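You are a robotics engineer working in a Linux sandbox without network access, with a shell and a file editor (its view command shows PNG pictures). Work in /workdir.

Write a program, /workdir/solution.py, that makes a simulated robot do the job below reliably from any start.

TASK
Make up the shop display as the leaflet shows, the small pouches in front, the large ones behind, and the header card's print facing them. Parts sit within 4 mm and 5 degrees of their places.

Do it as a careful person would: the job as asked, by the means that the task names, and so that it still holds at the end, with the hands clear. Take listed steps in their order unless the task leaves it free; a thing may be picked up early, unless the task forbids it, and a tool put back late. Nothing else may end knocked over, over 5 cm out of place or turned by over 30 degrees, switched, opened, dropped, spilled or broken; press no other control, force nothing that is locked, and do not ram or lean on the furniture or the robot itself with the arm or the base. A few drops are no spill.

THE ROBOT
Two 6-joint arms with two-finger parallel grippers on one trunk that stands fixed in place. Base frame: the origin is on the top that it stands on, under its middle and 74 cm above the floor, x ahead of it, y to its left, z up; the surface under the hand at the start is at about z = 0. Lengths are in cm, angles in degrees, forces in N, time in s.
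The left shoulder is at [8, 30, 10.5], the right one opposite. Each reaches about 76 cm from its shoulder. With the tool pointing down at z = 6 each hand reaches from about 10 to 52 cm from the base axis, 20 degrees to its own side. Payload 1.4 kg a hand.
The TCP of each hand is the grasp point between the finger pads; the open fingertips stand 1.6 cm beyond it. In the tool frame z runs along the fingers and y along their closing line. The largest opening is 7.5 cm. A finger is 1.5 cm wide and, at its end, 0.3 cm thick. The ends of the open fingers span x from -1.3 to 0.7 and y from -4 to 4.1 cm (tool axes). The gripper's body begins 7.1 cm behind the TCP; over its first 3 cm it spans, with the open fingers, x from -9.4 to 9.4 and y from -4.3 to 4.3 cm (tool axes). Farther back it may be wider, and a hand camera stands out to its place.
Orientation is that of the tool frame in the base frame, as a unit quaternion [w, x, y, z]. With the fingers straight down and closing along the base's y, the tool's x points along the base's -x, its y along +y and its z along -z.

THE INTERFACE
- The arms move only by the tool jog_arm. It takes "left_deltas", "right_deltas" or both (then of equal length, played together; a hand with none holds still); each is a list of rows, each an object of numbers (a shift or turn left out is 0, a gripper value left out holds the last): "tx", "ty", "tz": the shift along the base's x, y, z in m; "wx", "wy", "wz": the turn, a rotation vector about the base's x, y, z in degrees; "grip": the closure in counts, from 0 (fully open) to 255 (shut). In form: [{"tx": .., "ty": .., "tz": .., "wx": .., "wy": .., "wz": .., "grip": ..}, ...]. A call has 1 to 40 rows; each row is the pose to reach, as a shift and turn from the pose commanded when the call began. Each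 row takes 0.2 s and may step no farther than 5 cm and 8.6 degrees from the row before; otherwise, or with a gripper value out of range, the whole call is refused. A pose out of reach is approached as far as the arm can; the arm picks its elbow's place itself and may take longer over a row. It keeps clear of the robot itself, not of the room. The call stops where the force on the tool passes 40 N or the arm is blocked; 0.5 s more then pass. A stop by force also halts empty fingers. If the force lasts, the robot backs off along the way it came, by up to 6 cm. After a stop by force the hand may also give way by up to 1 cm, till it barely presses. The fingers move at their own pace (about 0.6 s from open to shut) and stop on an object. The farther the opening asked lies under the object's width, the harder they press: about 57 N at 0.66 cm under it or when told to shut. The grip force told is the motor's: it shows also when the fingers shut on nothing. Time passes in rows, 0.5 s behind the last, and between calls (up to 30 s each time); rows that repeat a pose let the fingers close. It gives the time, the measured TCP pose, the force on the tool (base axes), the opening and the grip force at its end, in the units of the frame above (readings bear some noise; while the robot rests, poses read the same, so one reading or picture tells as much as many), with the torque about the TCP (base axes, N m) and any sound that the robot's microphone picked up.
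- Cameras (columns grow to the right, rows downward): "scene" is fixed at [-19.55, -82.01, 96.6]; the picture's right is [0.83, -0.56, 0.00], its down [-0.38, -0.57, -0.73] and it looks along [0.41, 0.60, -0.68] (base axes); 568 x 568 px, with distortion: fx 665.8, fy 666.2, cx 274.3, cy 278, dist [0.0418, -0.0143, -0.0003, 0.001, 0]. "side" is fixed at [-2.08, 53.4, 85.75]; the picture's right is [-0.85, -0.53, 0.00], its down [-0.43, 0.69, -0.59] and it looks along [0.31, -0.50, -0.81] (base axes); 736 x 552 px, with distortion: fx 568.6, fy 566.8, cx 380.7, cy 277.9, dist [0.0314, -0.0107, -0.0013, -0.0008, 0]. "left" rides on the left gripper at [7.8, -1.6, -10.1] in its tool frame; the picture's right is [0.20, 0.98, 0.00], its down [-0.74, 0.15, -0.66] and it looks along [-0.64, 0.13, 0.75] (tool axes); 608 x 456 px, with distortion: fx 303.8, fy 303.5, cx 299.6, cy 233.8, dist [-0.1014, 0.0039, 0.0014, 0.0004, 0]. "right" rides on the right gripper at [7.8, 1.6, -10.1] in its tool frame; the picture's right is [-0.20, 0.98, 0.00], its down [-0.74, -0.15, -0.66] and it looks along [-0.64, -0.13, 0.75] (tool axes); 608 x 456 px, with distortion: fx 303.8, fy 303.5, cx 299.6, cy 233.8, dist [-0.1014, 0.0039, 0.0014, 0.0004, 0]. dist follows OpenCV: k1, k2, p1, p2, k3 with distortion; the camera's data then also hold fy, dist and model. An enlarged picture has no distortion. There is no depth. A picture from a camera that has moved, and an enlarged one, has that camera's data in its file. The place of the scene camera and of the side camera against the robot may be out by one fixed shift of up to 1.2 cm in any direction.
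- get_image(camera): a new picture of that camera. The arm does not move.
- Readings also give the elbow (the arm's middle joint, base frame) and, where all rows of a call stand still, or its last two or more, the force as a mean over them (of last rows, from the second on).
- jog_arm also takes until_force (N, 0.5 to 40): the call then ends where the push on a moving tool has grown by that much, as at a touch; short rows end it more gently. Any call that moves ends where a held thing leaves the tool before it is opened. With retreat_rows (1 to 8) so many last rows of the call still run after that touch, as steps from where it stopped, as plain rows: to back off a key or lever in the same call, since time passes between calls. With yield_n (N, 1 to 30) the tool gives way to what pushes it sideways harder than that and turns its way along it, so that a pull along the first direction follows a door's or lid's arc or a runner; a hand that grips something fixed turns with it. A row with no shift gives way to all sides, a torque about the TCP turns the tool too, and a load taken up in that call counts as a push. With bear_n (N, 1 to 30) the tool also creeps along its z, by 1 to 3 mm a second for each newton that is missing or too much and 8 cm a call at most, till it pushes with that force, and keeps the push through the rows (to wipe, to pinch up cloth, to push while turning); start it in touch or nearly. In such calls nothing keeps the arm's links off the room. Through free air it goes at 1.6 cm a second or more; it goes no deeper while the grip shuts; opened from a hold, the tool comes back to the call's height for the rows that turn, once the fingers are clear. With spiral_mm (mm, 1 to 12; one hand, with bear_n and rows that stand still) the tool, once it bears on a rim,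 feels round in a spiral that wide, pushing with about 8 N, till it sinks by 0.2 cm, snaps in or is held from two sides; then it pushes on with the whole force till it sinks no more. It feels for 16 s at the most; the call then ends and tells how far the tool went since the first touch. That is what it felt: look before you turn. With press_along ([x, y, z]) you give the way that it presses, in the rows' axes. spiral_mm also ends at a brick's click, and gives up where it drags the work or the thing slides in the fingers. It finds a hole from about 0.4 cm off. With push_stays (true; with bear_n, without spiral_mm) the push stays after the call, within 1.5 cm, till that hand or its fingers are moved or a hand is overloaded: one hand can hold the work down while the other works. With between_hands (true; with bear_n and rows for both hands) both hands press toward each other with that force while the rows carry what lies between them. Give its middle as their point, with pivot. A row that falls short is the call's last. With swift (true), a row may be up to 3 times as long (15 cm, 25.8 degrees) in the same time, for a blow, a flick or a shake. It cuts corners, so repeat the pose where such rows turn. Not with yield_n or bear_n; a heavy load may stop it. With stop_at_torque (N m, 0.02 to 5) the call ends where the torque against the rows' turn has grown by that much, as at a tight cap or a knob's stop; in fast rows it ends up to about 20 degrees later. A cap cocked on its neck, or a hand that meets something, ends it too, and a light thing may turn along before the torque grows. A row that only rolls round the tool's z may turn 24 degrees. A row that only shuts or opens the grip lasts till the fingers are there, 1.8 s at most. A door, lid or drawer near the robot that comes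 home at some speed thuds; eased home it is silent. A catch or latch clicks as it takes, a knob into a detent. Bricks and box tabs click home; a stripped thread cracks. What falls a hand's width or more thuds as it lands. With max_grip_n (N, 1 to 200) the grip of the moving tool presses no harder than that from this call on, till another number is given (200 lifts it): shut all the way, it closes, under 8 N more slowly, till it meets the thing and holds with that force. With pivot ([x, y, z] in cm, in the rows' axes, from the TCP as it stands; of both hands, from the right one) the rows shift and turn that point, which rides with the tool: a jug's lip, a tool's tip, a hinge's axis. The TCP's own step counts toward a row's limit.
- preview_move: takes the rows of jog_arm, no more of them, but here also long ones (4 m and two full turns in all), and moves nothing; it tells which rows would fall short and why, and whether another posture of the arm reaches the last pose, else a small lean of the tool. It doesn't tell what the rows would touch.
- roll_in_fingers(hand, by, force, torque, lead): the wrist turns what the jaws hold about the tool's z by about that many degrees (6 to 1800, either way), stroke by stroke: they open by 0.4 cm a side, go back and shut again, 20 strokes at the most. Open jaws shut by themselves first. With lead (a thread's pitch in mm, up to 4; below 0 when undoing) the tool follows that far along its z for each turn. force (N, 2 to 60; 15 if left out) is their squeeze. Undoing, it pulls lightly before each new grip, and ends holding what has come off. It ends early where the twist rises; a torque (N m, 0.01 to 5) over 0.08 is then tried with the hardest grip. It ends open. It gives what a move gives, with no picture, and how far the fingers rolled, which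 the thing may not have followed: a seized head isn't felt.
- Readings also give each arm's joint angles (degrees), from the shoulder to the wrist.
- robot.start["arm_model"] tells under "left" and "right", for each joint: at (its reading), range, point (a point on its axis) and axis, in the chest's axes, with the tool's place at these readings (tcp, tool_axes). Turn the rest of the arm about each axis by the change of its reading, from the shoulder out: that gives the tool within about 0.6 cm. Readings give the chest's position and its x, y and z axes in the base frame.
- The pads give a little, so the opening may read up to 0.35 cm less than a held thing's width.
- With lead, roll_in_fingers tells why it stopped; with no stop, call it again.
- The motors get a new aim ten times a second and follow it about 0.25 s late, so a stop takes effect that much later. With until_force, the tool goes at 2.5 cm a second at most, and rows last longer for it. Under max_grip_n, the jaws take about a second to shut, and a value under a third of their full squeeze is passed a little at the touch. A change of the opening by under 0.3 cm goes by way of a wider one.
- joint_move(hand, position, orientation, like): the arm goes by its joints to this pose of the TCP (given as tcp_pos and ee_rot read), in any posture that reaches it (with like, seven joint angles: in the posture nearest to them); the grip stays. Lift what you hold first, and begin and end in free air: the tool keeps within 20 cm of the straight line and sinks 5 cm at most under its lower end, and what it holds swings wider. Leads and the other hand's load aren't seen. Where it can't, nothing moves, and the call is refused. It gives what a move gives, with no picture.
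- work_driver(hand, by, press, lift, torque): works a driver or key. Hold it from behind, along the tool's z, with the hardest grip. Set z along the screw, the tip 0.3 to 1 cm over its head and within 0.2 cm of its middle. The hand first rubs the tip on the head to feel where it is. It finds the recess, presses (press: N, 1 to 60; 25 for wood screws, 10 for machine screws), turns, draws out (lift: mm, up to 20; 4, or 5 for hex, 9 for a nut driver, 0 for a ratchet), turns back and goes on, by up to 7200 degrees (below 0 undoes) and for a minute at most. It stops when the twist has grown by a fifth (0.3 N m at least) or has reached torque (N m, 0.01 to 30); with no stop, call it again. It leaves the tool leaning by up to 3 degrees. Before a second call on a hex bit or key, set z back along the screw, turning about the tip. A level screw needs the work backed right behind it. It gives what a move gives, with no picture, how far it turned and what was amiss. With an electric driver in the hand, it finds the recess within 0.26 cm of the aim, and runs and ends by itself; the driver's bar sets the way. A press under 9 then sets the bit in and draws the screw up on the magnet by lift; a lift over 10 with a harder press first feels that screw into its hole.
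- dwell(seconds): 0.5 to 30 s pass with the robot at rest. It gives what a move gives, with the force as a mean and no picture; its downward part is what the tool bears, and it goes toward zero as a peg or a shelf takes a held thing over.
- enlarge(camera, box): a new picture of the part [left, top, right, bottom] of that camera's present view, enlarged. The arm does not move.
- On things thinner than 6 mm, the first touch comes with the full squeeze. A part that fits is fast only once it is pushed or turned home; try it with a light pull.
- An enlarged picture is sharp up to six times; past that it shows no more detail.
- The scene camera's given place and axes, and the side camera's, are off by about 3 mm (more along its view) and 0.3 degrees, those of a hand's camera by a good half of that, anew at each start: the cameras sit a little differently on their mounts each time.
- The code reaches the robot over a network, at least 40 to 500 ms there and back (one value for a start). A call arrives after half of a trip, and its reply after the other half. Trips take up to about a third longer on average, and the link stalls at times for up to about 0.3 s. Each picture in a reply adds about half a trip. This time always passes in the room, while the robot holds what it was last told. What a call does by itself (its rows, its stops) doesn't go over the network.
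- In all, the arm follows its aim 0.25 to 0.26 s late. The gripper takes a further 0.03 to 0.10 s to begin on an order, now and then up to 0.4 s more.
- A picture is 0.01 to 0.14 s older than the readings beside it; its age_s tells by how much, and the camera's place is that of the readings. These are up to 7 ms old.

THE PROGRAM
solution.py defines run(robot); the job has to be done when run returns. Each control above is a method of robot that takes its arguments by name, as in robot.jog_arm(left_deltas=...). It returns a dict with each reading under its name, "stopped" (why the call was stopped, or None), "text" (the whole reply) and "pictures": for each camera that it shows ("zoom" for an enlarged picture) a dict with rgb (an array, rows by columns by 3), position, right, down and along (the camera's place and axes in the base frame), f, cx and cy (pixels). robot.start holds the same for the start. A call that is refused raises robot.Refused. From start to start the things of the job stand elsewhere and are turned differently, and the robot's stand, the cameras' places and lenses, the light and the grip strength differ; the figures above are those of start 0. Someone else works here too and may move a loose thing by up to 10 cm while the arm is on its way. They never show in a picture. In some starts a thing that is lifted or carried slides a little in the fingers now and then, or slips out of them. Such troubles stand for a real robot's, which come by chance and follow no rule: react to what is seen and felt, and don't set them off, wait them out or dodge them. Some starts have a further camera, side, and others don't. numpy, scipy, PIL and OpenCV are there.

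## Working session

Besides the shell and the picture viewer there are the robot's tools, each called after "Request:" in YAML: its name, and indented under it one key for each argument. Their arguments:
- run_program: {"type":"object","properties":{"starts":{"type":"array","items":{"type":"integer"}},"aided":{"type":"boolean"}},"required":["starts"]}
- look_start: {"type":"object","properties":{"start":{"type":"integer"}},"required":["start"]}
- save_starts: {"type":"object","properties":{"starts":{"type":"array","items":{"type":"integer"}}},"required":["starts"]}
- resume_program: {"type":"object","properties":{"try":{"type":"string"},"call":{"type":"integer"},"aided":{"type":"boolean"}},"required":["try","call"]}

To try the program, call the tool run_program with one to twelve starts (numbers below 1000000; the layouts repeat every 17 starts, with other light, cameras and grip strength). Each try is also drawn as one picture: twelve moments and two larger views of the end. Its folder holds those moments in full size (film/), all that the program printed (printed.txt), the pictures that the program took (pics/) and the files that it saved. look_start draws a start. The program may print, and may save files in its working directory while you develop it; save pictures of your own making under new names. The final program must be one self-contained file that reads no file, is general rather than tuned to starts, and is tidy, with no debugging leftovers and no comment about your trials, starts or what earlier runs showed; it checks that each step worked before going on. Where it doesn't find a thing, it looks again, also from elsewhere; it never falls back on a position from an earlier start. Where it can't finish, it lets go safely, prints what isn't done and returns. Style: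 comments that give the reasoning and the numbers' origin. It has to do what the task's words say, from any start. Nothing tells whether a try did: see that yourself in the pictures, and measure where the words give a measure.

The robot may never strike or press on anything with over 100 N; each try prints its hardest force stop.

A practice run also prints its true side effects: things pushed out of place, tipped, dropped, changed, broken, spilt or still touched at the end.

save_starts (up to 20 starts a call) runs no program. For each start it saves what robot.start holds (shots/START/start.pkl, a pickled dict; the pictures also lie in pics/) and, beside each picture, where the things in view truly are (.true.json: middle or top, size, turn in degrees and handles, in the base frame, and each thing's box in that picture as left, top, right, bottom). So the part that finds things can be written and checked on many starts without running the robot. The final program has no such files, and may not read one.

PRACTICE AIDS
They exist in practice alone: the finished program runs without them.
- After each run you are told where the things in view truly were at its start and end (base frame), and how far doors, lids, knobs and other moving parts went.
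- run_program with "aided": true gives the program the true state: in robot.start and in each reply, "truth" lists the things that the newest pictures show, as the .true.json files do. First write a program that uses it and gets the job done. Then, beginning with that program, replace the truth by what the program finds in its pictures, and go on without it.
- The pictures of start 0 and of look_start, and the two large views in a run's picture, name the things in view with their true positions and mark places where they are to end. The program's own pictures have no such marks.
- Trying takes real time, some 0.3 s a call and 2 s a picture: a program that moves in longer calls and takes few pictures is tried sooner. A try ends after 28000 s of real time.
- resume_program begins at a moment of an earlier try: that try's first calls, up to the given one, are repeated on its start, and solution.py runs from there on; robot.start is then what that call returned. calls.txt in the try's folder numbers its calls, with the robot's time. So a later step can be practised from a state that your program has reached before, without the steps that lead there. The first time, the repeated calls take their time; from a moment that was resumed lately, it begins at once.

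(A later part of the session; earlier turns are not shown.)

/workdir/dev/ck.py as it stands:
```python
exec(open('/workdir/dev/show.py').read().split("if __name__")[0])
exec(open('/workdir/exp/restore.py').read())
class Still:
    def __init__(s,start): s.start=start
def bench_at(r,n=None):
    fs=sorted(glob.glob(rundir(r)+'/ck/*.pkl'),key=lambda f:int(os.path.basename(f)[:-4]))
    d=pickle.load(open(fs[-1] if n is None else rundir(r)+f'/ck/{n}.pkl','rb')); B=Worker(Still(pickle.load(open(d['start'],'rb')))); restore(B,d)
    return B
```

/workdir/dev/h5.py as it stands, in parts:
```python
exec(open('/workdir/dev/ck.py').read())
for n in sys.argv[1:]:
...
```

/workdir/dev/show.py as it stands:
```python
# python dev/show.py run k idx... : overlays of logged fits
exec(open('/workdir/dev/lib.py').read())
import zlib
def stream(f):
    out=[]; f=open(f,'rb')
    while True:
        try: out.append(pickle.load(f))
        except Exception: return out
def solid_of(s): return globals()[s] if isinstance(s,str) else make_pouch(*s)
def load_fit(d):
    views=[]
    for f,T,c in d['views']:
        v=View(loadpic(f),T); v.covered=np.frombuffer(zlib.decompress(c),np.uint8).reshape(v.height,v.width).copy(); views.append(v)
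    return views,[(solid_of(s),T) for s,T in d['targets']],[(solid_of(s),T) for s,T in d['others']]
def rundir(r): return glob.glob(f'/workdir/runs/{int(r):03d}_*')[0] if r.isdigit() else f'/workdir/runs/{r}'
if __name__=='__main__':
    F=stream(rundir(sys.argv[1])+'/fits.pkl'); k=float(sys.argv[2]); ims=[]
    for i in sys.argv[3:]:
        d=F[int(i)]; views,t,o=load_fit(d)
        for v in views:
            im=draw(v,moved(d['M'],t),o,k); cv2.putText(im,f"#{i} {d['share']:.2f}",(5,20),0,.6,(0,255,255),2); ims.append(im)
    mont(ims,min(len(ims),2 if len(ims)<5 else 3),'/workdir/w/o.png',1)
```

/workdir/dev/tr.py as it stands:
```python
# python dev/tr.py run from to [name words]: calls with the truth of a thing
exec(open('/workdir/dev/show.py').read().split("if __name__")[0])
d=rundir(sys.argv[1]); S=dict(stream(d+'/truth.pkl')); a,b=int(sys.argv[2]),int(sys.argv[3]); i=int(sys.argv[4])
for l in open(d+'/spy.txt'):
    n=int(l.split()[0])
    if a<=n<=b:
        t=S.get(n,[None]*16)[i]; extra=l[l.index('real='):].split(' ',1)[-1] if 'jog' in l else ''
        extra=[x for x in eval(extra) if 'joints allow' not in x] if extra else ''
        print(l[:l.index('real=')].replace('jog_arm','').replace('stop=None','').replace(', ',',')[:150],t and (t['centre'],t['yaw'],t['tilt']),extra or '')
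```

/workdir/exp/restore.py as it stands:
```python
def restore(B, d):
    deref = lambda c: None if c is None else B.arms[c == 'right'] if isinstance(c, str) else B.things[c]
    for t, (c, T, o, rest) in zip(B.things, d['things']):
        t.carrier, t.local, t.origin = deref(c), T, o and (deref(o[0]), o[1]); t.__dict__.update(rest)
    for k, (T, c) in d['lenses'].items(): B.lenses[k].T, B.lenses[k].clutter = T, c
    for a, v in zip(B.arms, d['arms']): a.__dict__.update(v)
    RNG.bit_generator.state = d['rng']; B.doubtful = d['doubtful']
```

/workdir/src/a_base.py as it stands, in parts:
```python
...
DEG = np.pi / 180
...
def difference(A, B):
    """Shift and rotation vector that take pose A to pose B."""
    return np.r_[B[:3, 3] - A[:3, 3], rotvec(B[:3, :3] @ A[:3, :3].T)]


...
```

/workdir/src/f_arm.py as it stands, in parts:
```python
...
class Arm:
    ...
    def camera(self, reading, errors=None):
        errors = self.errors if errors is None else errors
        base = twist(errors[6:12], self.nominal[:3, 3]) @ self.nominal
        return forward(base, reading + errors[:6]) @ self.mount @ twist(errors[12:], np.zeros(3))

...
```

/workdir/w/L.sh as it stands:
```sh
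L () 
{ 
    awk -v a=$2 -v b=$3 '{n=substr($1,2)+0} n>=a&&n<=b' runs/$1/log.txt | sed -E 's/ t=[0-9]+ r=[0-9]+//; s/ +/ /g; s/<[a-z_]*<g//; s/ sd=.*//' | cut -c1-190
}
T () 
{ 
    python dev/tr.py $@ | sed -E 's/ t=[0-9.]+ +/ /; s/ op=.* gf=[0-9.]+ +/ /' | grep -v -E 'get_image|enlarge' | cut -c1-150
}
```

```bash
cd /workdir && . w/L.sh; L 022_start116 456 490 | grep -E "OFFSET|follow_up|inspect|settle|MEAS" | head -24; L 022_start116 590 680 | grep -E "sight|TRUTH|fetch m" | head -30; L 022_start116 770 795 | grep -E "sight|TRUTH|fetch l"
```

```text
[460] fit#340 fitted<follow_up<views_of_tray TRAY views=1 share=0.84 worst=0.70 n=395 x=[ 0.2 -0. 0.32 -0.37 -0.13 0.52]
[460] MEASURED small green pouch True [ 0.07 -0.01 -0.22 -0.02 -0.61 0. ]
[461] settle 0 [0.2 0.06 0.22] F [-0.5, -0.7, 1.4]
[462] settle 0 [0.17 0.05 0.19] F [-1.0, 0.6, 1.3]
[463] settle 0 [0.24 0.07 0.16] F [-0.4, -0.5, 0.8]
[464] fit#343 fitted<follow_up<views_of_tray TRAY views=1 share=0.75 worst=0.74 n=363 x=[ 0.06 -0.07 0.23 -0.1 -0.28 0.55]
[464] MEASURED small green pouch True [ 0. -0. -0.01 0.02 -0. -0. ]
[466] settle 1 [-0. -0. -0.04] F [-1.8, 0.9, -0.8]
[472] fit#346 fitted<follow_up<views_of_tray TRAY views=1 share=0.80 worst=0.64 n=420 x=[-0.05 0.07 0.31 -0.36 -0.22 -0.54]
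[472] fit#347 inspect (7.1, 7) views=1 share=0.90 worst=0.79 n=46 x=[ 0.17 0.11 0. -0.01 0. -0. ]
[472] fit#348 inspect (7.1, 7) views=1 share=0.92 worst=0.79 n=47 x=[ 0.15 0.11 0.12 -0.39 -0.14 -0. ]
[472] OFFSET small green pouch 0.28 [0.27 0.04 0. ]
[477] fit#349 fitted<follow_up<sight TRAY views=1 share=0.77 worst=0.75 n=596 x=[-0.21 0.01 0.29 0.33 -0.36 -0.44]
[478] settle 0 [ 0.08 -0.09 0.18 0.06 -0.07 0.18] F [1.2, 0.0, 2.9]
[480] settle 1 [-0.07 0.1 -0.12 -0.06 0.1 -0.12] F [-1.3, 1.4, -1.3]
[480] settle 0 [-0.07 0.1 -0.12 -0.06 0.1 -0.12] F [-1.3, 1.4, -1.3]
[486] fit#351 fitted<follow_up<views_of_tray TRAY views=1 share=0.84 worst=0.69 n=395 x=[ 0.19 -0.02 0.34 -0.36 -0.14 0.34]
[486] MEASURED small green pouch True [ 0.07 -0.02 -0.22 0.03 -0.41 -0. ]
[487] settle 0 [0.15 0.15 0.11] F [3.8, -2.6, 1.9]
[488] settle 0 [0.13 0.17 0.14] F [0.7, -1.2, 1.1]
[489] settle 0 [0.2 0.18 0.16] F [0.1, 1.2, 0.6]
[490] fit#354 fitted<follow_up<views_of_tray TRAY views=1 share=0.75 worst=0.74 n=363 x=[ 0.09 -0.05 0.21 -0.1 -0.27 0.7 ]
[490] MEASURED small green pouch True [ 0.01 0.01 -0.01 -0.01 -0. 0. ]
[593] > fetch medium red pouch Plan(2.2 left grip=[0. 0. 6.9] 32 + [300. 0.] [30. 0.] None)
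[598] fit#398 sight (7.1, 6) views=1 share=0.31 worst=0.25 n=18 x=[ 0.32 -0.72 0.1 0.07 0.06 -0. ]
[598] fit#399 sight (8.9, 6) views=1 share=0.36 worst=0.31 n=26 x=[ 0.55 -0.77 0.11 0.12 0.07 -0. ]
[598] fit#400 sight (10.7, 6) views=1 share=0.36 worst=0.33 n=26 x=[-0.31 0.35 -0.12 -0.04 -0.1 -0. ]
[608] > fetch medium red pouch Plan(2.2 left grip=[0. 0. 6.9] 32 + [300. 0.] [30. 0.] None)
[613] fit#433 sight (7.1, 6) views=1 share=0.24 worst=0.20 n=14 x=[ 0.45 -0.85 0.12 0.08 0.07 -0. ]
[613] fit#434 sight (8.9, 6) views=1 share=0.38 worst=0.35 n=28 x=[ 0.7 -0.91 0.13 0.09 0.1 -0. ]
[613] fit#435 sight (10.7, 6) views=1 share=0.32 worst=0.28 n=23 x=[-0.19 0.21 -0.11 -0.03 -0.08 -0. ]
[623] > fetch medium red pouch Plan(3.0 left grip=[0. 0. 6.9] 32 + [330. 0.] [15. 0.] None)
[628] fit#472 sight (7.1, 6) views=1 share=0.33 worst=0.29 n=21 x=[ 0.8 -0.49 0.11 0.03 0.08 -0. ]
[628] fit#473 sight (8.9, 6) views=1 share=0.36 worst=0.31 n=27 x=[ 0.93 -0.53 0.18 0.09 0.1 0. ]
[628] fit#474 sight (10.7, 6) views=1 share=0.39 worst=0.30 n=29 x=[-0.52 0.28 -0.15 -0.03 -0.12 0. ]
[638] > fetch medium red pouch Plan(3.0 left grip=[0. 0. 6.9] 32 + [330. 0.] [0. 0.] None)
[643] fit#507 sight (7.1, 6) views=1 share=0.36 worst=0.31 n=21 x=[ 0.8 -0.52 0.1 0.02 0.08 0. ]
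[643] fit#508 sight (8.9, 6) views=1 share=0.33 worst=0.32 n=25 x=[ 0.86 -0.72 0.17 0.11 0.07 0. ]
[643] fit#509 sight (10.7, 6) views=1 share=0.39 worst=0.30 n=29 x=[-0.49 0.28 -0.15 -0.03 -0.1 0. ]
[653] > fetch medium red pouch Plan(3.1 left grip=[0. 0. 6.9] 32 + [330. 0.] [15. 0.] None)
[658] fit#546 sight (7.1, 6) views=1 share=0.35 worst=0.28 n=22 x=[ 0.78 -0.48 0.12 0.03 0.09 -0. ]
[658] fit#547 sight (8.9, 6) views=1 share=0.36 worst=0.34 n=27 x=[ 0.88 -0.7 0.15 0.11 0.08 0. ]
[658] fit#548 sight (10.7, 6) views=1 share=0.35 worst=0.29 n=26 x=[-0.37 0.17 -0.12 0.05 -0.11 -0. ]
[668] > fetch medium red pouch Plan(2.2 right grip=[0. 0. 6.9] 0 + [75. 0.] [120. 0.] [20. -6.])
[673] fit#589 sight (7.1, 6) views=1 share=0.33 worst=0.30 n=18 x=[ 0.21 0.42 0.03 -0.04 0.03 -0. ]
[673] fit#590 sight (8.9, 6) views=1 share=0.98 worst=0.90 n=54 x=[-0.01 -0.21 0.03 -0.13 -0.1 0. ]
[673] fit#591 sight (10.7, 6) views=1 share=0.38 worst=0.24 n=21 x=[-0.33 -0.71 -0.05 0.09 -0.06 0. ]
[772] > fetch large orange pouch Plan(3.5 left grip=[0. 0. 8.7] 40 + [330. 0.] [30. 0.] None)
[777] fit#632 sight (7.1, 5) views=1 share=0.19 worst=0.20 n=6 x=[ 0.23 -0.11 0.04 0.01 0.02 0. ]
[777] fit#633 sight (8.9, 5) views=1 share=0.11 worst=0.13 n=5 x=[-0.01 -0.41 -0.01 -0. 0.01 -0. ]
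[777] fit#634 sight (10.7, 5) views=1 share=0.41 worst=0.36 n=28 x=[ 1.34 -0.51 0.26 0.12 0.16 -0. ]
[787] > fetch large orange pouch Plan(3.5 left grip=[0. 0. 8.7] 40 + [330. 0.] [30. 0.] None)
[792] fit#667 sight (7.1, 5) views=1 share=0.21 worst=0.24 n=6 x=[ 0.18 0.06 0.02 -0. 0.01 -0. ]
[792] fit#668 sight (8.9, 5) views=1 share=0.12 worst=0.12 n=7 x=[ 0.75 -0.21 0.06 -0.03 0.1 -0. ]
[792] fit#669 sight (10.7, 5) views=1 share=0.44 worst=0.36 n=32 x=[ 1.5 -0.39 0.22 0.06 0.19 -0. ]
```

```bash
cd /workdir && python dev/show.py 022_start116 1.3 343 346 399 634; python - <<'E'
exec(open('/workdir/dev/ck.py').read())
B=bench_at('022_start116',446)
for a in B.arms:
    print(a.hand,(a.errors/a.ERRORS).round(1)); print([ (difference(a.camera(r),T)*np.repeat((1,1/DEG),3)).round(2) for r,T,i in a.sightings])
E
```

```text
left [ 0.1 -0.4  0.5  1.3  0.1 -0.8  0.7 -0.3 -0.8  0.  -0.5  0.   0.9  0.3 -0.3  0.6  0.1 -0.2]
[array([-0.  ,  0.39,  0.43, -0.96, -0.24, -0.02]), array([ 0.1 , -0.04,  0.02,  0.02,  0.2 , -0.05]), array([ 0.03, -0.04,  0.  ,  0.19,  0.07,  0.11]), array([-0.04, -0.04,  0.02,  0.11, -0.14, -0.01]), array([ 0.09,  0.02,  0.03,  0.1 ,  0.14, -0.01]), array([-0.05, -0.07, -0.03,  0.21,  0.11,  0.05])]
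right [ 0.1  0.   0.3  0.6 -0.   0.6  0.3 -0.5 -0.1 -0.9 -0.3  0.   0.2  0.1  0.1 -0.2 -0.3 -0.2]
[array([-0.04, -0.06, -0.07,  0.22,  0.01, -0.12]), array([ 0.01, -0.03, -0.  ,  0.02,  0.09, -0.04]), array([ 0.01, -0.  ,  0.02, -0.09,  0.1 ,  0.03]), array([-0.03,  0.02,  0.07, -0.03, -0.04, -0.03]), array([-0.05,  0.06,  0.01, -0.1 , -0.14,  0.09]), array([-0.02,  0.07,  0.01, -0.14, -0.12, -0.01])]
```

View /workdir/w/o.png

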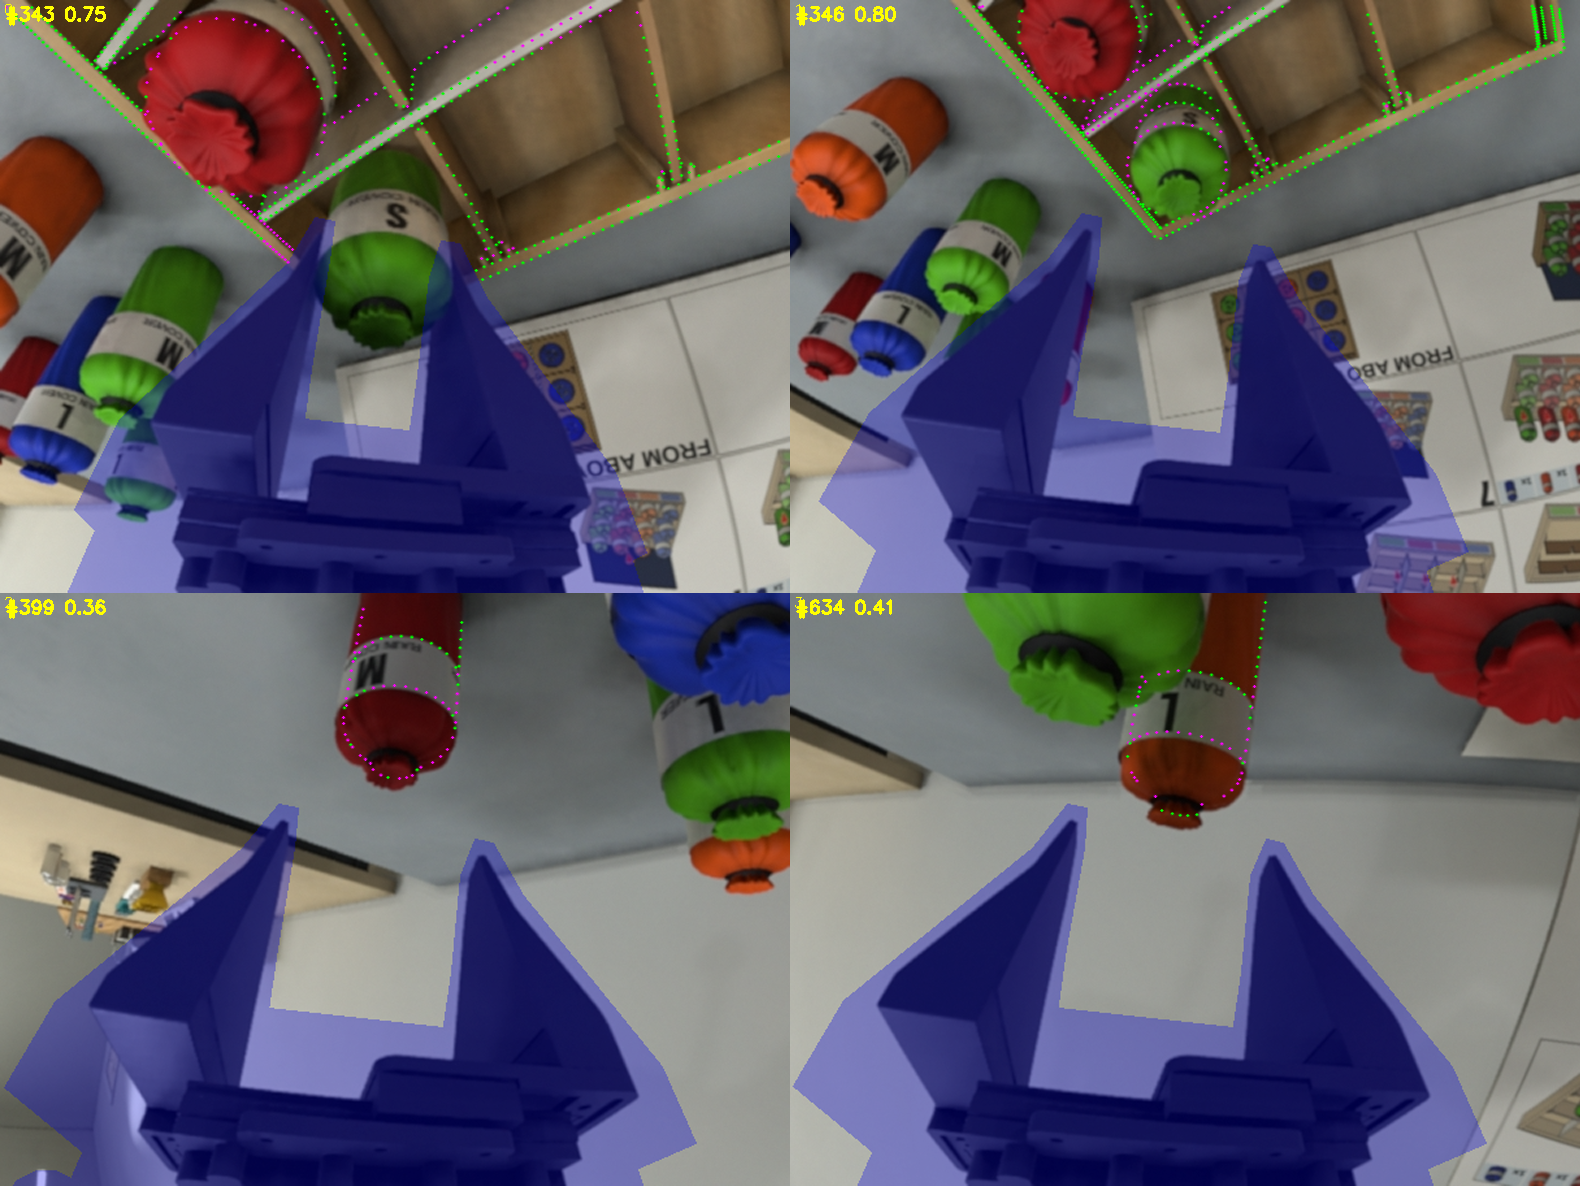

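```bash
cd /workdir && wc -l src/*.py
```

```text
   191 src/a_base.py
   216 src/b_models.py
   243 src/c_vision.py
   249 src/d_find.py
   143 src/e_plan.py
   195 src/f_arm.py
   231 src/g_bench.py
   156 src/h_survey.py
   189 src/i_choose.py
   280 src/j_handle.py
   119 src/k_job.py
  2212 total
```

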